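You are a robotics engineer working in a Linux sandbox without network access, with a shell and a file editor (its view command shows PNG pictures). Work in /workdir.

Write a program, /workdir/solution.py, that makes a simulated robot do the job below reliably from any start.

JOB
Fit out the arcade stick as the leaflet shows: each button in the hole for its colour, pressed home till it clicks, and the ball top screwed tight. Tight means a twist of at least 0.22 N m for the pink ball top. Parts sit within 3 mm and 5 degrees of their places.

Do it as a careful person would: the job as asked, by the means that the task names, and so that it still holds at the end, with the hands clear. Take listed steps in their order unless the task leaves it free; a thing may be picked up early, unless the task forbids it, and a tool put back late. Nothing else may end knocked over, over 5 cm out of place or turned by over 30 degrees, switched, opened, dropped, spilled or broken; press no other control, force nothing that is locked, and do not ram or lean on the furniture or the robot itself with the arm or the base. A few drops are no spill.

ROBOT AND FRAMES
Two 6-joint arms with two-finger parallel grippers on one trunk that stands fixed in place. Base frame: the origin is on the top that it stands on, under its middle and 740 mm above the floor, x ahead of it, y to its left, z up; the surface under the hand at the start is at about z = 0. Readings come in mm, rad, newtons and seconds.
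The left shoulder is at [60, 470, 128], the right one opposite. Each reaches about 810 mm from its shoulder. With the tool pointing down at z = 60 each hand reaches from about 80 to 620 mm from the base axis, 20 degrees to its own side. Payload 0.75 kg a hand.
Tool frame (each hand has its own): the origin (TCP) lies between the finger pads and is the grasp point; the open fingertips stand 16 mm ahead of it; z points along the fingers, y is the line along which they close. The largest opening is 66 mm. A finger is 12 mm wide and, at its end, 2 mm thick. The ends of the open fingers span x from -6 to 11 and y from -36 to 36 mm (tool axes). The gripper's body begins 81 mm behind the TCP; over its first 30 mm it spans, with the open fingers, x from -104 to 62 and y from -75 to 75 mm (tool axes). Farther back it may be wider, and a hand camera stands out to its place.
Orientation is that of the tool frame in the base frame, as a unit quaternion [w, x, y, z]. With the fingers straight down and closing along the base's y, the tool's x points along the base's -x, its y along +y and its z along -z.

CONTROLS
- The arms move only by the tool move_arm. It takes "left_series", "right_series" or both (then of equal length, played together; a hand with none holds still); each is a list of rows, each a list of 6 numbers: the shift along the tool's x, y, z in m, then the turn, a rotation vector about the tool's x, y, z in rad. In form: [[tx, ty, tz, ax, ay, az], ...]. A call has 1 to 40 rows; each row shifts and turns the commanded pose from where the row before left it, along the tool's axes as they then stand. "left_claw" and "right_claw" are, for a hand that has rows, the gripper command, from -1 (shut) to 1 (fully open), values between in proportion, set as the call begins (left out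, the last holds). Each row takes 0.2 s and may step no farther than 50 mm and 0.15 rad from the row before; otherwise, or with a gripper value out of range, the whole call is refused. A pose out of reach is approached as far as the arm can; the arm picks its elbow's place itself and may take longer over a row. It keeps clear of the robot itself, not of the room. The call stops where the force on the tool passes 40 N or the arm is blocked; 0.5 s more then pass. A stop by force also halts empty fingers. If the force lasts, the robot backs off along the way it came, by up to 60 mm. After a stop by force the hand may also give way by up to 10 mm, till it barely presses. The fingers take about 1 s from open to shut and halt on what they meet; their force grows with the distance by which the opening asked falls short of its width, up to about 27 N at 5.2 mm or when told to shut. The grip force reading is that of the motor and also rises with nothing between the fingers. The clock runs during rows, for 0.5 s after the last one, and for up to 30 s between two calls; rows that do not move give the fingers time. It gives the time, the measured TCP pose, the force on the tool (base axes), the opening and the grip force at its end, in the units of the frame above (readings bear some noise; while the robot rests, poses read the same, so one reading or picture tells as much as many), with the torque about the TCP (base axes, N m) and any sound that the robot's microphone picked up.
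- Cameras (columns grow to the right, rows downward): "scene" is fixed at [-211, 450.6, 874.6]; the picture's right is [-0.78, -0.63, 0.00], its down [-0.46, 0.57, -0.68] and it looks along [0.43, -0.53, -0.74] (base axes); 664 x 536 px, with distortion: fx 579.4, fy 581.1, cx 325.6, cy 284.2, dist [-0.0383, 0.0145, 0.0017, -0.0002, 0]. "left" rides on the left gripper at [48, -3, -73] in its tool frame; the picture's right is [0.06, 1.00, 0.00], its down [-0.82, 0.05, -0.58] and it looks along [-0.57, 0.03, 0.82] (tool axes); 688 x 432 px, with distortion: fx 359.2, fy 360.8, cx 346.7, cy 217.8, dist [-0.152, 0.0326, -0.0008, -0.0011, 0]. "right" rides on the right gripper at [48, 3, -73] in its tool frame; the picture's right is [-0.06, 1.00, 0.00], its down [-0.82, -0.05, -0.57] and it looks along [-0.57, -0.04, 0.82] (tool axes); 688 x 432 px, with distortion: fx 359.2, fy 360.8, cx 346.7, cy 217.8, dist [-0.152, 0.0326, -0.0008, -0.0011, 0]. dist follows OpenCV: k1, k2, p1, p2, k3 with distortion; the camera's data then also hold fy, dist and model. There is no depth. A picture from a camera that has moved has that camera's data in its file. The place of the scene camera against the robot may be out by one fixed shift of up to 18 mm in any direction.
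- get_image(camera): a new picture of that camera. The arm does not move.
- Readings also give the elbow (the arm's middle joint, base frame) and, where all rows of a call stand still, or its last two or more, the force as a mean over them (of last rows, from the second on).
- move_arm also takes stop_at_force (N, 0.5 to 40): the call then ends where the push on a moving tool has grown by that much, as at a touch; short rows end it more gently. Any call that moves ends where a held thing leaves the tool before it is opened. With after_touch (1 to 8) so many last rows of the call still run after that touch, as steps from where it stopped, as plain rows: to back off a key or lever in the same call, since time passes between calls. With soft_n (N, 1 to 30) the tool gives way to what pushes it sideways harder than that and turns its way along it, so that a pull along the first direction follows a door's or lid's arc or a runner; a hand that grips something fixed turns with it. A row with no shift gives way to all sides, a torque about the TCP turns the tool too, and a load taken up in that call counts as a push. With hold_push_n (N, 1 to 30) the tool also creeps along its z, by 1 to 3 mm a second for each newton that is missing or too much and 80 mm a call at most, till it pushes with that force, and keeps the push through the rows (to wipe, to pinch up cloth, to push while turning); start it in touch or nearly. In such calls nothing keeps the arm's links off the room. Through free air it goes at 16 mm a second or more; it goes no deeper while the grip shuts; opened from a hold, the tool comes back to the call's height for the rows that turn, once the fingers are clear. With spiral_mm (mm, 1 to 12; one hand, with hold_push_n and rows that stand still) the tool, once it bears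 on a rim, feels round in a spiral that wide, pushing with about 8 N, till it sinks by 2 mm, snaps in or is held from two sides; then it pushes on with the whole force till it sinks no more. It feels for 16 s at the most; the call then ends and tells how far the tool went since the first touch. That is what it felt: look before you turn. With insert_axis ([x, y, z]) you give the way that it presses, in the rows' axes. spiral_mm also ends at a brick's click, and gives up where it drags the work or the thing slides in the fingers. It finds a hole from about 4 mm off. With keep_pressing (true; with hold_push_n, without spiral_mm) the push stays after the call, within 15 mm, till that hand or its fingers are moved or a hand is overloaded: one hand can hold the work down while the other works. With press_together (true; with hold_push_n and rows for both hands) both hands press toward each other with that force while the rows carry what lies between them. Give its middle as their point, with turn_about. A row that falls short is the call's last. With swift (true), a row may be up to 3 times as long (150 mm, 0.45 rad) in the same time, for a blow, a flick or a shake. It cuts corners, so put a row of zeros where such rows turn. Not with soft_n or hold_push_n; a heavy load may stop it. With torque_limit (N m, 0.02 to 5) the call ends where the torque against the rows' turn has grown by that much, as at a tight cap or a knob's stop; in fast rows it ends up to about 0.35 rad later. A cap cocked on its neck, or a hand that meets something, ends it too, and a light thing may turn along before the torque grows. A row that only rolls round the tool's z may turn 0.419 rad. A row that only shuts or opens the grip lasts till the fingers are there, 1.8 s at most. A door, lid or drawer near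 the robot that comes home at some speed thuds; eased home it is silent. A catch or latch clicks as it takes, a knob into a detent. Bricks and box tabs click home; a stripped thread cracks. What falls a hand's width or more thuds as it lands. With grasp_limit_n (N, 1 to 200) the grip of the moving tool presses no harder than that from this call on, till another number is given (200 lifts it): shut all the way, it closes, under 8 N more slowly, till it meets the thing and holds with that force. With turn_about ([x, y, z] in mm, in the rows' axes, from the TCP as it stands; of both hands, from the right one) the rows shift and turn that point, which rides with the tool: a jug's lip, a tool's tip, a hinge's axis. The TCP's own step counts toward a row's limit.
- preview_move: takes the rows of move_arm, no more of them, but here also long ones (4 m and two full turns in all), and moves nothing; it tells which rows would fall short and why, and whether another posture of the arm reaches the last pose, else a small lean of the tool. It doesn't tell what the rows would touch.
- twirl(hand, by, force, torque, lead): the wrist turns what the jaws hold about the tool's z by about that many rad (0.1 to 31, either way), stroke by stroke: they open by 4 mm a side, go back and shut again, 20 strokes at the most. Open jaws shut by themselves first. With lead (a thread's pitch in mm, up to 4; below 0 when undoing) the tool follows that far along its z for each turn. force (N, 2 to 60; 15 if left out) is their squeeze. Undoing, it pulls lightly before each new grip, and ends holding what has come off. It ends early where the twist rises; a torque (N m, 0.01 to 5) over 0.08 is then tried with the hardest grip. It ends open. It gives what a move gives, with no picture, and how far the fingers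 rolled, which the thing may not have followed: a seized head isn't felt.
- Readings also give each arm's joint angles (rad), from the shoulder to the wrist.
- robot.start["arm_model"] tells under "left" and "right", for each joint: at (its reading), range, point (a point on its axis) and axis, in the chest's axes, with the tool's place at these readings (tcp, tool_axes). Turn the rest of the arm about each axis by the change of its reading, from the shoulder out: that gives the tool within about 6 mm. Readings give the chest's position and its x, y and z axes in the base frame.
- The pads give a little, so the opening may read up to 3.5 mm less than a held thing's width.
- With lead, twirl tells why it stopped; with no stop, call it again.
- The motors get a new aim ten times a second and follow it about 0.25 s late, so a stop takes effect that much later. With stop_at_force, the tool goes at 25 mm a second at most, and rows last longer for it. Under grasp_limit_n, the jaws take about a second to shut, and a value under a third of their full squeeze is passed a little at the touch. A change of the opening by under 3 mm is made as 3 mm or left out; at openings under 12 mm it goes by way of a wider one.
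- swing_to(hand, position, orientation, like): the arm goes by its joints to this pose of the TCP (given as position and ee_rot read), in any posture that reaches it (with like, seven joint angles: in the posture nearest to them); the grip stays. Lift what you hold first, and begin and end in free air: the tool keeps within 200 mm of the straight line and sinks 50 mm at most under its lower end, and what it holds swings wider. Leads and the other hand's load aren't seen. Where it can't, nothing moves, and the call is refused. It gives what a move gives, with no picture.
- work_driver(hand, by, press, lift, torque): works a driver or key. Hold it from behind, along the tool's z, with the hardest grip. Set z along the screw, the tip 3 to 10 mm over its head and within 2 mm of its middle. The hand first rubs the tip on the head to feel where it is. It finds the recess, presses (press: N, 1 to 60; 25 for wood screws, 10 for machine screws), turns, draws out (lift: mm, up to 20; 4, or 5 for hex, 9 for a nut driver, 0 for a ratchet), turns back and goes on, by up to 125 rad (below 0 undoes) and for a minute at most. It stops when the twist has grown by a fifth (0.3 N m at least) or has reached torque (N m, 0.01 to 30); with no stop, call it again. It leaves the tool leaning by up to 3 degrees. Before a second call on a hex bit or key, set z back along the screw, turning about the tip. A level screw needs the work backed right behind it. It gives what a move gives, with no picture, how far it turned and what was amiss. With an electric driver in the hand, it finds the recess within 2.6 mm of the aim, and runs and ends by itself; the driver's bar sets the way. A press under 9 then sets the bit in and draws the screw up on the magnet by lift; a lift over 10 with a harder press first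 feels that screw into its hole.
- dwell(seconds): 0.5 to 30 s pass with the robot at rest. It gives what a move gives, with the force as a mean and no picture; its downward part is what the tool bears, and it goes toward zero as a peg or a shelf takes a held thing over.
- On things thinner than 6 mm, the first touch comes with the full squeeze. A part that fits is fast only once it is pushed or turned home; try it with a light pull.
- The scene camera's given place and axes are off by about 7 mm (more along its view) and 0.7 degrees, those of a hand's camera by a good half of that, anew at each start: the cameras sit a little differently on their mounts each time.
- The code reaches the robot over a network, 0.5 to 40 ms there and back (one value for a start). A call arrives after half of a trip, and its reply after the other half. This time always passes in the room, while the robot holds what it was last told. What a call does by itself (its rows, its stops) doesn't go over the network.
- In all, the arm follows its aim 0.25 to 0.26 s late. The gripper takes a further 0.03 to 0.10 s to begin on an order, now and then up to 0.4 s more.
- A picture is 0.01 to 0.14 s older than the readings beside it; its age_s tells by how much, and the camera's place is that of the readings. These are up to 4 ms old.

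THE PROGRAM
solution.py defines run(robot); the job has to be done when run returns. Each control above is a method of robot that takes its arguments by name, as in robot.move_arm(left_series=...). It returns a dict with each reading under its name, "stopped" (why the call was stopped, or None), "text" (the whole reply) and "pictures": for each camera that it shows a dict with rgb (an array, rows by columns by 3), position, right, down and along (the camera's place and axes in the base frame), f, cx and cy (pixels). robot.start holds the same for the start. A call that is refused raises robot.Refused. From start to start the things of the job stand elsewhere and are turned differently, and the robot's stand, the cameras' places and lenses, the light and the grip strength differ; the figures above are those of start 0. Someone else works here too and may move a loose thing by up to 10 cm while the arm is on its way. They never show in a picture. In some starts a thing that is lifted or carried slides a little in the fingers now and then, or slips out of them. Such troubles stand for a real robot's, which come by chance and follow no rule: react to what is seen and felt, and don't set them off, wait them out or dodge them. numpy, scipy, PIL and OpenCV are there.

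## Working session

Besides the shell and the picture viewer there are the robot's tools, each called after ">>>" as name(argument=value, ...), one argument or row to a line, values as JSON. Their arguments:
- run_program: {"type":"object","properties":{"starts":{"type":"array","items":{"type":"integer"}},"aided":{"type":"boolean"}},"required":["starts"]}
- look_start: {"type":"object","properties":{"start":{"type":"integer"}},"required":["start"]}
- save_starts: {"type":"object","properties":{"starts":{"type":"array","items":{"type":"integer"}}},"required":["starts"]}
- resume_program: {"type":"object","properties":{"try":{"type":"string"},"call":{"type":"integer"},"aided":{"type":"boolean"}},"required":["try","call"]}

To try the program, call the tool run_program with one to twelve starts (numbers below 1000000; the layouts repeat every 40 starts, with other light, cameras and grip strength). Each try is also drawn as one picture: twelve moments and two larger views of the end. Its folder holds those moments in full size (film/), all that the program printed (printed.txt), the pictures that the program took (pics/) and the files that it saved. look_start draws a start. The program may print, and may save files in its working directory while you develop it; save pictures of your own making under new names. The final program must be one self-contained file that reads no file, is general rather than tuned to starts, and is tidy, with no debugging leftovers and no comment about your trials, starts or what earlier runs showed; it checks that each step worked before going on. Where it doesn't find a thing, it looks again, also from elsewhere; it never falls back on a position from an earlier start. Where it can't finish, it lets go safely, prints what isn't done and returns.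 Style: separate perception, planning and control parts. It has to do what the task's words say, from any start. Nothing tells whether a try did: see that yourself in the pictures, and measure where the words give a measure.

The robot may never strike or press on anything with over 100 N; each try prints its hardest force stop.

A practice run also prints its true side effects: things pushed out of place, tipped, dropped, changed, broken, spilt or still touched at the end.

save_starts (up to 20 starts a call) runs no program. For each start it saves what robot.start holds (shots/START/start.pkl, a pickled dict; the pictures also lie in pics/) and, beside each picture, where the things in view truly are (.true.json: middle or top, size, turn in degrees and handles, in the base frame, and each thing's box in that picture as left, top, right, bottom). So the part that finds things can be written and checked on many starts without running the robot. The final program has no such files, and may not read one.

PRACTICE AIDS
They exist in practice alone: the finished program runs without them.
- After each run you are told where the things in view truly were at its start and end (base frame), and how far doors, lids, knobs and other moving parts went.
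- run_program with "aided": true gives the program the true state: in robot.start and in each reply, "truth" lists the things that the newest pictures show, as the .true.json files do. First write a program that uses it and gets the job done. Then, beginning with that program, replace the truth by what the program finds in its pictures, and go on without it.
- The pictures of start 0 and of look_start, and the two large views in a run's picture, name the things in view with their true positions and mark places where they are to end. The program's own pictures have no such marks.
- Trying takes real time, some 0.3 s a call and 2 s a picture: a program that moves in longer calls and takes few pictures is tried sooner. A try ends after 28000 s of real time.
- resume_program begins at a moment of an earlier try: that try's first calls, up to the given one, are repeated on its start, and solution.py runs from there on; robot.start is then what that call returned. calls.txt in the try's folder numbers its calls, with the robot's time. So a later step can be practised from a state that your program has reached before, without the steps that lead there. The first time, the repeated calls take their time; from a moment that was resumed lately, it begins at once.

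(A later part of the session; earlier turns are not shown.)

View /workdir/runs/031_start157/film.png

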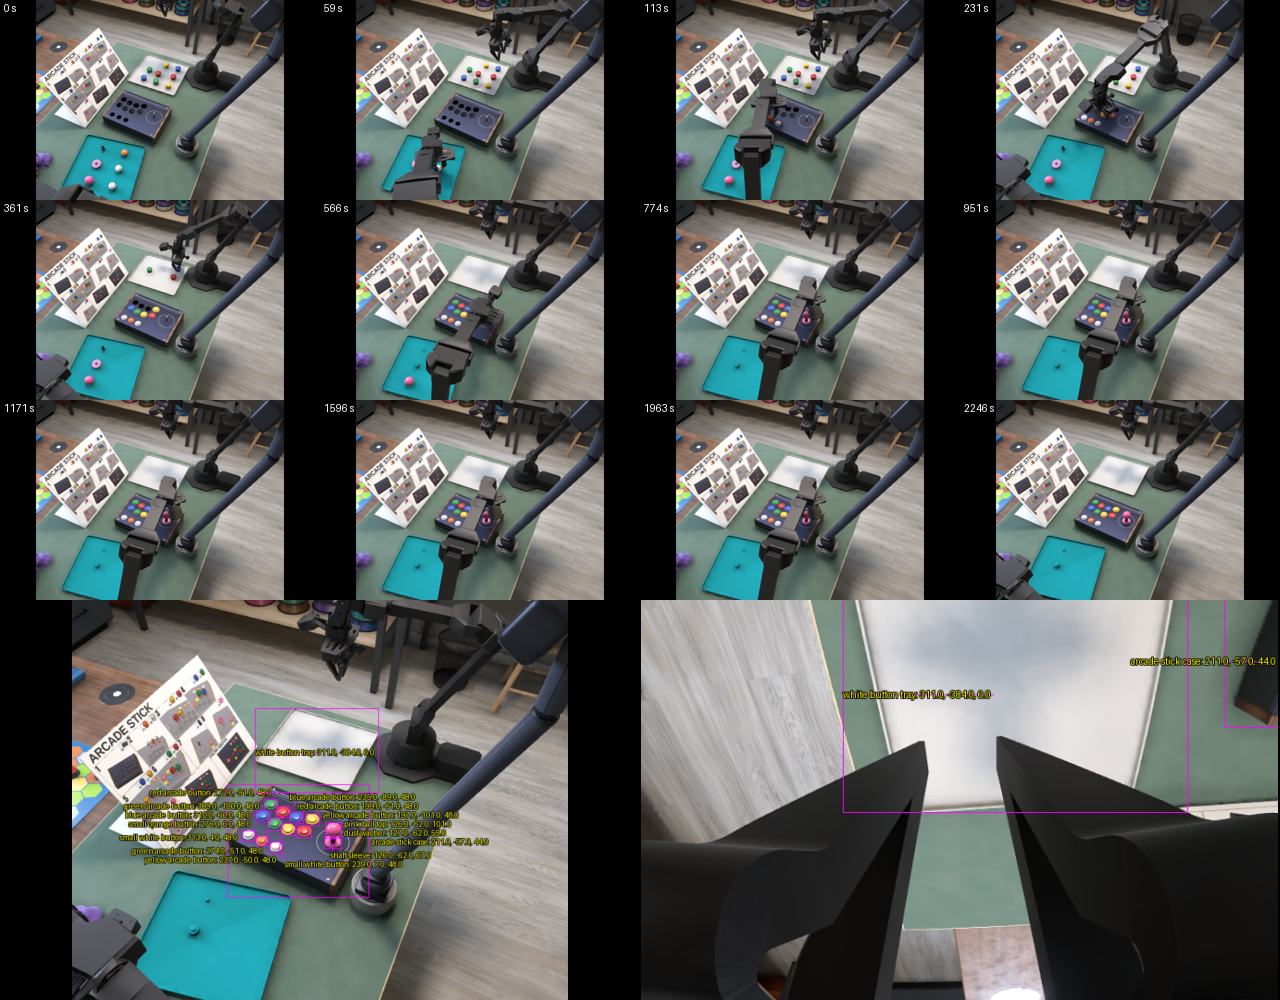

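```bash
cd /workdir && cat dev/src/g_plan.py
```

```text
# =====================================================================================
# Planning
# =====================================================================================

LEANS = np.radians([0, 10, 20, 30])
NEAREST = (138.0, 150.0, 187.0, 212.0)  # at each lean, how near to its own shoulder a hand can work
BALL_STRETCH = 0.97  # the share of its length that an arm may use to turn the ball top
FINGERTIP = np.array([3.3, 0.0, 16.0])  # the middle of the shut fingers' end, in the tool frame
MAST = (0.0, 0.0, 45.0, 900.0)  # the robot's own: x, y, radius and height


def opening_for(shape):
    return 2 * shape.radius + 16


def grasp_pose(shape, foot, axes):
    """The tool pose with these axes that grips a standing part."""
    height, x, z = shape.grip
    return pose(axes, foot + height * UP - axes @ [x, 0, z])


def placing_pose(held, foot, axes):
    """The tool pose, with about these axes, that holds a part upright with its foot at a point."""
    axes = turn_onto(axes @ held.pose[:3, 2], UP) @ axes
    return pose(axes, foot - axes @ held.foot)


def sinking(kind, above, depth):
    """The steps down, twists and radii of search that work a part from above its seat to a depth in it."""
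    quick, slow = int(above / 2) + 1, 18 if kind is DUST_WASHER else 11
    steps = np.arange(quick + slow + 2)
    if kind is BALL_TOP:
        twists = -0.08 * steps
    else:
        twists = 0.12 * np.resize([0, 1, 2, 2, 1, 0, -1, -2, -2, -1], len(steps)) * np.minimum(1, steps[::-1] / 2)
    search = 1.5 * np.clip((steps[:-2] - quick) / 8, 0, 1) * (kind is DUST_WASHER)
    return [above / quick] * quick + [depth / slow] * slow, twists, search


def overview(place):
    """The tool pose for looking over the table about a place."""
    return pose(pointing_down(0, -0.15), [place[0], place[1], 210])


def hand_points(opening):
    """Points on the outside of the fingers, the gripper's body and the camera, in the tool frame."""
    points = []
    for share in np.linspace(0, 1, 8):
        z, thickness = 16 - 60 * share, 2.5 + 25 * share
        for x in np.linspace(-1.5 - 22 * share, 8.1 + 12 * share, 3):
            points += [(x, side * (opening / 2 + y), z) for side in (1, -1) for y in (0, thickness)]
    points += [(x, y, -81) for x in np.linspace(-104, 62, 7) for y in np.linspace(-75, 75, 7)]
    points += [(x, y, z) for x, z in ((35, -78), (70, -58)) for y in (-22, 0, 22)]
    return np.array(points)


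@dataclass
class Route:
    """A hand takes a part to its place, or else to a spot on the panel from which the other hand can."""
    part: Part
    hand: str
    lean: float
    spot: np.ndarray
    effort: float


class Planner:
    """Chooses hands, tool poses and paths from what is known about the bench."""

    def __init__(self, bench):
        self.bench, self.chains = bench, bench.calibration.chains

    # ---- room

    def _posts(self, spared):
        """The things in the way as upright cylinders: x, y, radius and top."""
        things = self.bench.fixtures() + self.bench.buttons()
        things += [(part.kind.shape, part.pose) for part in self.bench.loose if part is not spared]
        return np.array([(*T[:2, 3], shape.radius, T[2, 3] + shape.height) for shape, T in things] + [MAST])

    def _room(self, points, spared=None, support=False):
        """How far the nearest of these points stays from the things; with support, the panel does not count."""
        posts = self._posts(spared)
        beside = np.linalg.norm(points[:, None, :2] - posts[:, :2], axis=2) - posts[:, 2]
        room = np.maximum(beside, points[:, None, 2] - posts[:, 3]).min()
        room = min(room, (WORK_AREA[1] + 0.6 * points[:, 2] - points[:, 0]).min())
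        if support:
            return room
        return min(room, np.maximum(self.bench.beside_case(points), points[:, 2] - PANEL_HEIGHT).min())

    def cruising_height(self):
        """A height that clears everything on the table, wherever it may have been moved."""
        return self._posts(None)[:-1, 3].max() + 12

    def roll_range(self, tool, roll):
        """How far the wrist, now at roll, can turn either way with room for the hand."""
        points, ends = hand_points(opening_for(BALL)), []
        points = points[points[:, 2] < -30]
        for step in (-0.1, 0.1):
            end = roll
            while end * step < 0.25 and self._room(carry(tool @ pose(rot((end + step - roll) * UP)), points)) > 8:
                end += step
            ends.append(end)
        return ends

    # ---- reach

    def reaches(self, hand, T):
        chain = self.chains[hand]
        if chain.stretch(T) > 0.97:
            return False
        q = self.bench.calibration.motors_for(hand, T, chain.posture(T))
        return (norm(self.bench.calibration.tool(hand, q)[:3, 3] - T[:3, 3]) < 1
                and (q > chain.limits[:, 0] + 0.1).all() and (q < chain.limits[:, 1] - 0.1).all())

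    def within_reach(self, hand, T, stretch=0.975):
        """The pose, drawn towards the shoulder as far as need be."""
        chain = self.chains[hand]
        while chain.stretch(T) > stretch:
            T = shifted(T, -3 * bearing(chain.outward(T[:3, 3])))
        return T

    def distance(self, hand, place):
        return norm((place - self.chains[hand].shoulder)[:2])

    def _cramp(self, hand, place, lean, turn=0.0):
        """By how much a place lies too near to the arm's own base."""
        return max(0.0, np.interp(lean, LEANS, NEAREST) + 45 * abs(np.sin(turn)) - self.distance(hand, place))

    def lean_needed(self, hand, shape, foot):
        """The least lean of the tool at which a hand can work at a place, or inf."""
        chain = self.chains[hand]
        for lean in LEANS:
            if chain.stretch(grasp_pose(shape, foot + 25 * UP, pointing_down(chain.outward(foot), lean))) < 0.965:
                return lean
        return np.inf

    def tool_axes(self, hand, shape, foot, lean, opening, spared=None, shunned=(), least_room=-np.inf):
        """The tool's axes for gripping or placing a part, with room for the hand and few turns of the wrist."""
        outward, points = self.chains[hand].outward(foot), hand_points(opening)
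        choices = []
        for turn in np.radians(np.arange(-165, 166, 15)):
            T = grasp_pose(shape, foot, pointing_down(outward + turn, lean))
            room = self._room(carry(T, points), spared, foot[2] > PANEL_HEIGHT - 25)
            repeats = sum(abs(T[:3, 1] @ axes[:3, 1]) > 0.75 for axes in shunned)
            cost = abs(turn) + max(0.0, 10 - room) ** 2 / 25 + 4 * repeats + self._cramp(hand, foot, lean, turn)
            if room > least_room:
                choices.append((cost, T))
        for _, T in sorted(choices, key=lambda choice: choice[0]):
            if self.reaches(hand, shifted(T, 15 * UP)):
                return T[:3, :3]
        return None

    def picking_axes(self, hand, part, least_lean, shunned):
        """The tool's axes for picking a part up. The tool leans further where there is no room for it otherwise."""
        shape = part.kind.shape
        for lean in LEANS[LEANS >= least_lean]:
            axes = self.tool_axes(hand, shape, part.foot, lean, opening_for(shape), part, shunned, -1.0)
            if axes is not None:
                return axes
        return None

    def placing_axes(self, hand, held, foot):
        """The tool's axes for putting a held part upright at a place, with the lean that it was gripped with."""
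        shape, lean = held.kind.shape, LEANS[np.abs(np.sin(LEANS) + held.pose[0, 2]).argmin()]
        return self.tool_axes(hand, shape, foot, lean, 2 * shape.radius + 8)

    def turning_pose(self, hand, foot, axes):
        """The pose, with about these axes, that grips the ball top as upright as the arm's reach allows."""
        chain = self.chains[hand]
        for lean in np.radians(np.arange(16)):
            T = grasp_pose(BALL, foot, turn_onto(axes[:, 2], pointing_down(chain.outward(foot), lean)[:, 2]) @ axes)
            if chain.stretch(T) < BALL_STRETCH:
                break
        return T

    # ---- routes

    def resting_spots(self, part):
        """The free places on the panel where a part can be set down, each with its room."""
        shape, spots = part.kind.shape, []
        posts = self._posts(part)
        for x in np.arange(-110.0, 111, 10):
            for y in np.arange(-75.0, 76, 10):
                foot = carry(self.bench.case, [x, y, 0])
                room = min(beside_holes(np.array([x, y])) - 2, (PANEL_HALF - np.abs([x, y])).min() + 6,
                           (np.linalg.norm(posts[:, :2] - foot[:2], axis=1) - posts[:, 2]).min() - 12) - shape.radius
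                if room > 5:
                    spots.append((foot, room))
        return spots

    def nearest_spot(self, hand, part):
        """The resting spot that a hand reaches best."""
        def effort(spot, room):
            return self._effort(hand, min(self.lean_needed(hand, part.kind.shape, spot), LEANS[-1]), spot) + 5 / room

        return min(self.resting_spots(part), key=lambda choice: effort(*choice))[0]

    def route(self, parts, hole):
        """The best way to bring one of these parts nearer to its place, or None."""
        return min((route for part in parts for route in self._routes(part, hole)),
                   key=lambda route: route.effort, default=None)

    def _routes(self, part, hole):
        shape, goal = part.kind.shape, carry(self.bench.case, entry_of(hole))
        doubt, spots = 25 * max(0.0, 0.88 - part.quality), self.resting_spots(part)
        at_goal = {hand: self.lean_needed(hand, shape, goal) for hand in HANDS}
        takers = [hand for hand in HANDS if shape is not BALL or at_goal[hand] == 0] or [self.nearest_hand(goal)]
        for hand in HANDS:
            at_part = self.lean_needed(hand, shape, part.foot)
            lean = max(at_part, at_goal[hand])
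            if hand in takers and lean < np.inf:
                yield Route(part, hand, lean, None, self._effort(hand, lean, part.foot, goal) + doubt)
            for spot, room in spots if at_part < np.inf else ():
                lean = max(at_part, self.lean_needed(hand, shape, spot))
                onward = min(self._effort(taker, max(at_goal[taker], self.lean_needed(taker, shape, spot)), spot, goal)
                             for taker in takers)
                effort = self._effort(hand, lean, part.foot, spot) + onward + 5 / room + doubt
                if effort < np.inf:
                    yield Route(part, hand, lean, spot, effort)

    def _effort(self, hand, lean, *places):
        farthest = max(self.distance(hand, place) for place in places)
        return 1 + (lean / 0.36) ** 2 + farthest / 2000 + self._cramp(hand, places[0], lean)

    def nearest_hand(self, place):
        return min(HANDS, key=lambda hand: self.distance(hand, place))

    def viewpoints(self, near):
        """Hands and tool poses from which to search the table, those that show a point first."""
        views = [(hand, overview([x, side * y])) for hand, side in zip(HANDS, (1, -1))
                 for x in (170, 300, 400) for y in (70, 260, 400, 530)]
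        return sorted((view for view in views if self.reaches(*view)),
                      key=lambda view: norm((view[1][:3, 3] - near)[:2]))
```

```bash
cd /workdir && cat dev/src/i_job.py
```

```text
# =====================================================================================
# The job
# =====================================================================================

HOVER = 2.5  # a part is lined up this far above its seat
TIGHT = 0.22  # N m
WRIST_FRICTION = 0.05  # N m of a twist reading may be lost in the wrist


class Job:
    """The steps of the job, each with its checks."""

    def __init__(self, robot):
        chest = np.array(robot.start["chest position"])
        self.robot = robot
        self.bench = Bench({hand: Chain(robot.start["arm_model"][hand], np.round(chest)) for hand in HANDS})
        self.planner = Planner(self.bench)
        self.arms = {hand: Arm(robot, hand, self.bench.calibration) for hand in HANDS}
        self.blocked = []  # tool axes at which the part that is wanted could not be seen or gripped
        self.missed = []  # places at which it seemed to stand, but did not show from close by
        self.last_seen = TABLE_MIDDLE  # where the search for a missing part begins

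    # ---- getting about

    def park(self, arm):
        place = np.array([280, 430 * np.sign(arm.chain.shoulder[1]), 230])
        if norm(arm.tool[:3, 3] - place) > 30:
            self._go(arm, pose(pointing_down(0), place), None)

    def _go(self, arm, target, opening):
        here, held = arm.tool, self.bench.held[arm.hand]
        height = self.planner.cruising_height() + max(18.0, held.foot[2] if held else 0.0)
        ways = [self.planner.within_reach(arm.hand, shifted(T, (height - T[2, 3]) * UP))
                for T in (here, target) if T[2, 3] < height - 5]
        if norm((here[:3, 3] - target[:3, 3])[:2]) < 20 and here[2, 3] < target[2, 3] + 10:
            ways = []
        arm.move(*ways, target, opening=opening)

    def travel(self, arm, target, opening=None):
        """Go to a pose over the things in the way, once the other arm is clear."""
        for other in self.arms.values():
            if other is not arm and norm((other.tool[:3, 3] - target[:3, 3])[:2]) < 330:
                self.park(other)
        self._go(arm, target, opening)

    # ---- looking

    def get_bearings(self):
        """Find the case, learn each arm's errors from several views of it, and look over the parts."""
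        calibration = self.bench.calibration
        for arm in self.arms.values():
            calibration.meet_camera(arm.hand, Picture(self.robot.start["pictures"][arm.hand]), FULL_OPENING)
        for arm in sorted(self.arms.values(), key=lambda arm: abs(arm.tool[1, 3])):
            self.look_for_case(arm)
            for turn, height, lean in ((0.9, 170, -0.15), (-0.9, 150, 0.0)):
                view = self.look_from_above(arm, self.bench.case[:3, 3], turn, height, lean)
                calibration.see_fingers(arm.hand, view.picture, view.gap)
                if not self.bench.see_case(view):
                    self.look_for_case(arm)
                note("cal", calibration.last) #DEV
            for x in (330, 190):
                self.survey(arm, overview([x, 0.75 * arm.chain.shoulder[1]]))

    def look_from_above(self, arm, point, turn=0.0, height=220.0, lean=0.0):
        yaw = arm.chain.outward(point) + turn
        T = pose(pointing_down(yaw, lean), [*(point - 0.2 * height * bearing(yaw))[:2], height])
        opening = None if self.bench.held[arm.hand] else FULL_OPENING
        self.travel(arm, self.planner.within_reach(arm.hand, T, 0.93), opening)
        return arm.view()

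    def look_for_case(self, arm):
        last = self.bench.case[:3, 3]
        for shift, turn in (((0, 0), 0.0), ((0, -120), 0.4), ((0, 120), -0.4), ((-100, 0), 0.0), ((100, 0), 0.8)):
            if self.bench.find_case(self.look_from_above(arm, last + [*shift, 0], turn)):
                note("case", self.bench.calibration.x[:3], self.bench.calibration.score, self.bench.calibration.last) #DEV
                return
        raise Trouble("the case is not to be seen")

    def survey(self, arm, viewpoint):
        self.travel(arm, viewpoint, FULL_OPENING)
        self.bench.see_parts(arm.view())
        note("survey", arm.hand, viewpoint[:3, 3], self.bench.seen) #DEV

    def find(self, kind):
        """The loose parts of a kind. Unless one is known at a place where it was not missed, the table is searched."""
        views = self.planner.viewpoints(self.last_seen)
        while not self.bench.parts_of(kind, self.missed) and views:
            hand, viewpoint = views.pop(0)
            self.survey(self.arms[hand], viewpoint)
        parts = self.bench.parts_of(kind, self.missed) or self.bench.parts_of(kind)
        if not parts:
            raise Missing("no %s is to be seen" % kind.name)
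        return parts

    def look_at_case(self, arm, view=None):
        view = view or arm.view()
        if not self.bench.see_case(view):
            self.look_for_case(arm)
            raise CaseMoved("the case is not where it was")
        return view

    def look_at_work(self, arm, slide=2.0):
        """Measure the held part and the case in one picture. Returns the part's pose in the case's frame."""
        view = arm.view()
        if not self.bench.see_held(view, slide):
            raise Trouble("the part does not show in the fingers")
        self.look_at_case(arm, view)
        return inverse(self.bench.case) @ arm.tool @ self.bench.held[arm.hand].pose

    # ---- picking up and setting down

    def hover_over(self, arm, part, lean):
        """Bring the open fingers over a part and measure it from there. Returns it and the tool's axes."""
        shape, opening = part.kind.shape, opening_for(part.kind.shape)
        for _ in range(3):
            self.last_seen = part.foot
            axes = self.planner.picking_axes(arm.hand, part, lean, self.blocked)
            if axes is None:
                self.missed.append(part.foot)
                raise Trouble("there is no way to grip the %s" % part.kind.name)
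            self.travel(arm, shifted(grasp_pose(shape, part.foot, axes), (shape.height / 2 + 16) * UP), opening)
            view = self.look_at_case(arm) if self.bench.on_panel(part.foot) else arm.view()
            self.bench.forget(part.foot)
            seen = [p for p in self.bench.see_parts(view, radius=130) if p.kind is part.kind]
            if not seen:
                self.blocked.append(axes)
                self.missed.append(part.foot)
                break
            part = min(seen, key=lambda p: norm(p.foot - self.last_seen))
            note("hover", part, "moved", part.foot - self.last_seen) #DEV
            if norm((part.foot - self.last_seen)[:2]) < 8:
                return part, axes
        raise Trouble("the %s is not where it was" % part.kind.name)

    def pick(self, arm, part, lean):
        part, axes = self.hover_over(arm, part, lean)
        shape = part.kind.shape
        grasp = grasp_pose(shape, part.foot, axes)
        touches = carry(grasp, FINGERTIP)[2] < part.foot[2] and abs(part.foot[2] - PEG_HEIGHT) > 6
        if touches:
            arm.approach(shifted(grasp, 7 * UP))
        arm.move(grasp, step=10, free=not touches)
        note("down", carry(inverse(grasp), arm.tool[:3, 3])) #DEV
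        if not touches and 1.5 < norm(arm.tool[:3, 3] - grasp[:3, 3]) < 6:
            arm.approach(grasp)
            note("again", carry(inverse(grasp), arm.tool[:3, 3])) #DEV
        if arm.tool[2, 3] - grasp[2, 3] > (5 if touches else 3) or norm(arm.tool[:3, 3] - grasp[:3, 3]) > 6:
            self.blocked.append(axes)
            raise Trouble("the fingers did not get down beside the %s" % part.kind.name)
        arm.grip(0)
        self.bench.forget(part.foot)
        note("gripped", arm.gap) #DEV
        if not -5.5 < arm.gap - 2 * shape.radius < 1:
            arm.grip(opening_for(shape))
            raise Trouble("the fingers missed the %s" % part.kind.name)
        self.blocked, self.missed = [], []
        self.bench.held[arm.hand] = Part(part.kind, inverse(arm.tool) @ part.pose)
        self.bench.held[arm.hand].pose[1, 3] = 0

    def draw_off(self, arm, shape, by):
        """Open the fingers a little wider than a part and draw them up off it."""
        arm.grip(2 * shape.radius + by)
        self.bench.held[arm.hand] = None
        arm.move(self.planner.within_reach(arm.hand, shifted(arm.tool, (shape.height / 2 + 10) * UP)), step=12)

    def carry_to(self, arm, seat):
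        """Bring the held part high over a point of the case. Returns the tool's axes for working there."""
        held = self.bench.held[arm.hand]
        for attempts_left in (2, 1, 0):
            foot = carry(self.bench.case, seat)
            axes = self.planner.placing_axes(arm.hand, held, foot)
            if axes is None:
                raise Trouble("the place for the %s is out of reach" % held.kind.name)
            height = max(self.planner.cruising_height(), foot[2] + 15)
            self.travel(arm, self.planner.within_reach(arm.hand, placing_pose(held, [*foot[:2], height], axes)))
            try:
                self.look_at_work(arm)
                note("carried", "in hand", held.foot, np.degrees(held.pose[:2, 2]), "q %.2f" % held.quality, "gap", arm.gap) #DEV
                return axes
            except CaseMoved:
                if not attempts_left:
                    raise

    def set_down(self, arm, spot):
        held, seat = self.bench.held[arm.hand], carry(inverse(self.bench.case), spot)
        axes = self.carry_to(arm, seat)
        target = placing_pose(held, carry(self.bench.case, seat), axes)
        target = shifted(target, max(0.0, PANEL_HEIGHT - carry(target, FINGER_NEAR_TIP)[2]) * UP)
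        arm.move(shifted(target, 7 * UP), step=12)
        arm.move(shifted(target, -1.5 * UP), step=4, free=False)
        note("set down", carry(inverse(self.bench.case) @ arm.tool, held.foot) - seat) #DEV
        self.last_seen = np.array([*carry(arm.tool, held.foot)[:2], PANEL_HEIGHT])
        self.bench.loose.append(Part(held.kind, pose(None, self.last_seen), 1.0))
        self.draw_off(arm, held.kind.shape, 14)

    # ---- fitting

    def line_up(self, arm, seat, axes, tolerance=0.9):
        """Bring the held part upright to just over a point of the case."""
        held = self.bench.held[arm.hand]
        for attempt in range(6):
            target = placing_pose(held, carry(self.bench.case, seat + HOVER * UP), axes)
            if self.height_over(arm, seat) > HOVER + 7:
                arm.move(shifted(target, 8 * UP), step=12)
                arm.approach(shifted(target, 3 * UP))
            arm.approach(target)
            if norm((arm.tool[:3, 3] - target[:3, 3])[:2]) > tolerance + 0.1 * attempt:
                note("  missed by", arm.tool[:3, 3] - target[:3, 3]) #DEV
                arm.approach(target)
            T = self.look_at_work(arm, 0.7)
            error, tilt = T[:3, 3] - seat - HOVER * UP, angle_between(T[:3, 2], UP)
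            note("line up", error, "tilt %.1f" % np.degrees(tilt), "in hand", held.foot, np.degrees(held.pose[:2, 2]), "q %.2f" % held.quality, self.bench.calibration.last) #DEV
            if norm(error[:2]) < tolerance + 0.1 * (attempt + 1) and abs(error[2]) < HOVER and tilt < 0.035:
                return
        if norm(error[:2]) > tolerance + 1.5 or tilt > 0.07:
            raise Trouble("the %s does not line up" % held.kind.name)

    def height_over(self, arm, seat):
        """How far the foot of the held part is above a point of the case."""
        return carry(arm.tool, self.bench.held[arm.hand].foot)[2] - PANEL_HEIGHT - seat[2]

    def lower(self, arm, seat, depth):
        """Lower the held part to a depth under a point of the case, with its gripped end right over that point."""
        held = self.bench.held[arm.hand]
        aside = carry(self.bench.case, seat) - carry(arm.tool @ held.pose, held.kind.shape.grip[0] * UP)
        arm.move(shifted(arm.tool, [*aside[:2], -self.height_over(arm, seat) - depth]), step=4, free=False)

    def sink(self, arm, seat, depth):
        """Twist the held part down to a depth under a point of the case. Returns where it got, from that point."""
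        held = self.bench.held[arm.hand]
        arm.twist_down(carry(arm.tool, held.foot), *sinking(held.kind, max(0.0, self.height_over(arm, seat)), depth))
        T = self.look_at_work(arm, 0.2)
        note("sunk", T[:3, 3] - seat, "tilt %.1f" % np.degrees(angle_between(T[:3, 2], UP)), "in hand", held.foot, np.degrees(held.pose[:2, 2]), "q %.2f" % held.quality, self.bench.calibration.last, arm.force) #DEV
        return T[:3, 3] - seat

    def enter(self, arm, start, seat, axes):
        """Line the held part up over a point and sink it past its seat. If it catches, aim against the miss."""
        aside = np.zeros(3)
        for _ in range(4):
            self.line_up(arm, start + aside, axes)
            miss = self.sink(arm, seat, 5.0)
            if -3 < miss[2] < -1.2 and norm(miss[:2]) < 1.2:
                miss = self.sink(arm, seat, 4.0)
            if miss[2] < -3:
                return
            self.lower(arm, start, -5)
            aside[:2] = np.clip(0.5 * (aside - miss)[:2], -1.2, 1.2)
        raise Trouble("the %s does not go in" % self.bench.held[arm.hand].kind.name)

    def put_button(self, arm, hole):
        kind, seat = self.bench.held[arm.hand].kind, HOLE_PLACES[hole]
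        self.enter(arm, seat, seat, self.carry_to(arm, seat))
        self.lower(arm, seat, 9.0)
        self.bench.put(kind, hole)
        self.draw_off(arm, kind.shape, 8)

    def put_on_shaft(self, arm):
        kind, top = self.bench.held[arm.hand].kind, entry_of(None)
        axes = self.carry_to(arm, top)
        if kind is SHAFT_SLEEVE:
            self.enter(arm, top, SHAFT + BARE_SHAFT.rim * UP, axes)
            self.lower(arm, SHAFT, 0.0)
        elif kind is DUST_WASHER:
            self.line_up(arm, top, axes, 2.0)
            self.enter(arm, SHAFT + SLEEVE.height * UP, SHAFT + SLEEVE.height * UP, axes)
            self.lower(arm, SHAFT, -5.0)
        else:
            self.enter(arm, top, top, axes)
        self.bench.put(kind, None)
        self.draw_off(arm, kind.shape, 12)

    # ---- fastening

    def hand_over(self, shape, seat, shunned):
        """An arm whose open hand stands over a point of the case. If there is none, one is brought there."""
        foot = carry(self.bench.case, seat)
        for arm in self.arms.values():
            if not shunned and arm.gap > 2 * shape.radius and norm((carry(arm.tool, FINGERTIP) - foot)[:2]) < 25:
                return arm
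        hand = self.planner.nearest_hand(foot)
        lean = min(self.planner.lean_needed(hand, shape, foot), LEANS[-1])
        axes = self.planner.tool_axes(hand, shape, foot, lean, opening_for(shape), None, shunned)
        if axes is None:
            raise Trouble("the place is out of reach")
        over = shifted(grasp_pose(shape, foot, axes), 45 * UP)
        self.travel(self.arms[hand], self.planner.within_reach(hand, over), opening_for(shape))
        return self.arms[hand]

    def height_in_seat(self, arm, kind, hole):
        """How far above its seat a part is that a hand stands over. None if it does not show there."""
        seat = seat_of(kind, hole)
        T = self.bench.see_fitted(self.look_at_case(arm), kind, seat)
        note("fitted", kind.name, self.bench.last, None if T is None else (T[:3, 3] - seat, round(np.degrees(angle_between(T[:3, 2], UP)), 1))) #DEV
        return None if T is None else T[2, 3] - seat[2]

    def inspect(self, kind, hole):
        """Look at a part that was put in its place. Returns the arm over it and its height above its seat."""
        shunned = []
        for _ in range(3):
            arm = self.hand_over(kind.shape, seat_of(kind, hole), shunned)
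            height = self.height_in_seat(arm, kind, hole)
            if height is not None:
                return arm, height
            shunned.append(arm.tool[:3, :3])
        truth(self, kind.name.split()[-2]) #DEV
        self.bench.take_back(kind, hole)
        self.last_seen = arm.tool[:3, 3]
        raise Trouble("the %s is not in its place" % kind.name)

    def press(self, kind, hole):
        """Press a button that sits in its hole with the shut fingertips till it clicks."""
        arm, height = self.inspect(kind, hole)
        top = carry(self.bench.case, seat_of(kind, hole) + kind.shape.height * UP)
        axes = arm.tool[:3, :3]
        home, clicks = pose(axes, top - axes @ FINGERTIP), arm.clicks
        arm.grip(0)
        arm.move(shifted(home, (height + 4) * UP), step=5, free=False)
        note("over button", arm.tool[:3, 3] - home[:3, 3]) #DEV
        for beyond in (12, 12, 17, 22) if height > 4 else (12, 17, 22):
            arm.shove(shifted(home, np.clip(arm.tool[2, 3] - home[2, 3] - 6, 0, 20) * UP), beyond)
            note("press", beyond, arm.tool[:3, 3] - home[:3, 3], arm.force, arm.clicks - clicks) #DEV
            if arm.clicks > clicks or arm.force[2] > 30:
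                break
        arm.move(shifted(home, (height + 16) * UP), step=10)
        if arm.clicks == clicks:
            arm.grip(opening_for(kind.shape))
            if self.inspect(kind, hole)[1] > 1:
                raise Trouble("the %s does not click" % kind.name)

    def centre_on_ball(self, arm, height):
        """Bring the open fingers round the ball top, whose foot is at a height over its seat."""
        foot = carry(self.bench.case, seat_of(BALL_TOP, None) + height * UP)
        target = self.planner.turning_pose(arm.hand, foot, arm.tool[:3, :3])
        if arm.tool[2, 3] - target[2, 3] > 10:
            arm.move(shifted(target, 5 * UP), step=8, free=False)
        for _ in range(3):
            if norm(arm.tool[:3, 3] - target[:3, 3]) < 2:
                break
            arm.approach(target)
        arm.relax(target)
        note("centred", arm.tool[:3, 3] - target[:3, 3], "lean %.1f" % np.degrees(angle_between(target[:3, 2], -UP))) #DEV

    def tighten(self, arm):
        """Turn the gripped ball top on in small steps. Returns the greatest twist that it has surely taken."""
        start, twists = arm.tool[:3, 3], [0.0]
        for _ in range(14):
            arm.roll_to(arm.roll + 0.04)
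            twists.append(arm.twist - WRIST_FRICTION)
            if min(twists[-2:]) > 1.3 * TIGHT or norm(arm.tool[:3, 3] - start) > 3:
                break
        note("tighten", np.array(twists) + WRIST_FRICTION, arm.tool[:3, 3] - start, arm.gap, arm.reply[arm.hand + "_grasp_force"]) #DEV
        return np.minimum(twists[1:], twists[:-1]).max()

    def screw_tight(self):
        """Run the ball top down its thread stroke by stroke, and tighten it."""
        arm, height = self.inspect(BALL_TOP, None)
        first, last = self.planner.roll_range(shifted(arm.tool, (PANEL_HEIGHT + 47 - arm.tool[2, 3]) * UP), arm.roll)
        resists, twist = False, 0.0
        for _ in range(20):
            arm.roll_to(first)
            height = self.height_in_seat(arm, BALL_TOP, None) or height
            self.centre_on_ball(arm, height)
            arm.grip(0)
            if arm.gap < 2 * BALL.radius - 4:
                self.draw_off(arm, BALL, 24)
                raise Trouble("the fingers missed the ball top")
            if resists:
                twist = self.tighten(arm)
                resists = twist > 0.1
            else:
                resists = arm.roll_to(last, 0.41 if height > 2 else 0.15, torque_limit=0.12)
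                note("stroke to %.2f" % arm.roll, arm.gap, arm.twist) #DEV
            if twist > TIGHT:
                break
            arm.grip(2 * BALL.radius + 12)
            self.centre_on_ball(arm, height)
        self.draw_off(arm, BALL, 16)
        if twist <= TIGHT:
            raise Trouble("the ball top does not come tight")
        if height > 2.5:
            raise Trouble("the ball top binds before it is down")

    def fasten(self, kind, hole):
        if hole is not None:
            self.press(kind, hole)
        elif kind is BALL_TOP:
            self.screw_tight()
        elif self.inspect(kind, None)[1] > 3:
            raise Trouble("the %s has not gone down" % kind.name)

    # ---- the job

    def advance(self, kind, hole):
        """Take a part of a kind to its place, or else to where the other hand can."""
        route = self.planner.route(self.find(kind), hole)
        if route is None:
            raise Trouble("the %s is out of reach" % kind.name)
        note("ROUTE", kind.name, hole, route.hand, np.degrees(route.lean), route.spot) #DEV
        arm = self.arms[route.hand]
        try:
            self.pick(arm, route.part, route.lean)
        except Stopped:
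            self.bench.forget(self.last_seen)
            self.look_for_case(arm)
            raise
        if route.spot is not None:
            self.set_down(arm, route.spot)
        elif hole is not None:
            self.put_button(arm, hole)
        else:
            self.put_on_shaft(arm)

    def empty_hands(self, hole):
        """After trouble: note what has slipped out, and set down what is still held."""
        for arm in self.arms.values():
            held = self.bench.held[arm.hand]
            if held and arm.gap < held.kind.shape.radius:
                self.bench.held[arm.hand], self.last_seen = None, arm.tool[:3, 3]
                if norm((carry(arm.tool, held.foot) - carry(self.bench.case, entry_of(hole)))[:2]) < 20:
                    self.bench.put(held.kind, hole)
                note("SLIPPED at", arm.tool[:3, 3]) #DEV
                truth(self, held.kind.name.split()[-2]) #DEV
            elif held:
                self.set_down(arm, self.planner.nearest_spot(arm.hand, held))

    def fit(self, kind, hole):
        """One step of the leaflet."""
        self.empty_hands(hole)
        for _ in range(3):
            if self.bench.holds(kind, hole):
                return self.fasten(kind, hole)
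            self.advance(kind, hole)
        raise Trouble("the %s does not get to its place" % kind.name)

    def withdraw(self):
        """Set down what is still held and take the hands clear."""
        self.empty_hands(None)
        for arm in sorted(self.arms.values(), key=lambda arm: abs(arm.tool[1, 3])):
            arm.grip(max(arm.gap, 20.0))
            self.park(arm)

    def persist(self, tries, step, *arguments):
        """Do a step, and again after trouble. Returns None, or the trouble that stayed in its way."""
        trouble = None
        for _ in range(tries):
            try:
                step(*arguments)
                return None
            except Missing as missing:
                return missing
            except (Trouble, ValueError, self.robot.Refused) as new_trouble:
                trouble = new_trouble
                print("Trouble:", trouble)
                if isinstance(trouble, ValueError): traceback.print_exc(file=sys.stdout) #DEV
        return trouble


def run(robot):
    job = Job(robot)
    job = start_job(robot) #DEV
    steps = list(LEAFLET)
    trouble = job.persist(3, job.get_bearings)
    while steps and not trouble:
        trouble = job.persist(12, job.fit, *steps[0])
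        if not trouble:
            steps.pop(0)
    if trouble:
        print("Not done, as %s: %s." % (trouble, ", ".join(kind.name for kind, _ in steps)))
    if job.persist(3, job.withdraw):
        print("Not done: the hands could not be taken clear.")
    elif not trouble:
        print("Done: all buttons have clicked home and the ball top is tight.")
```

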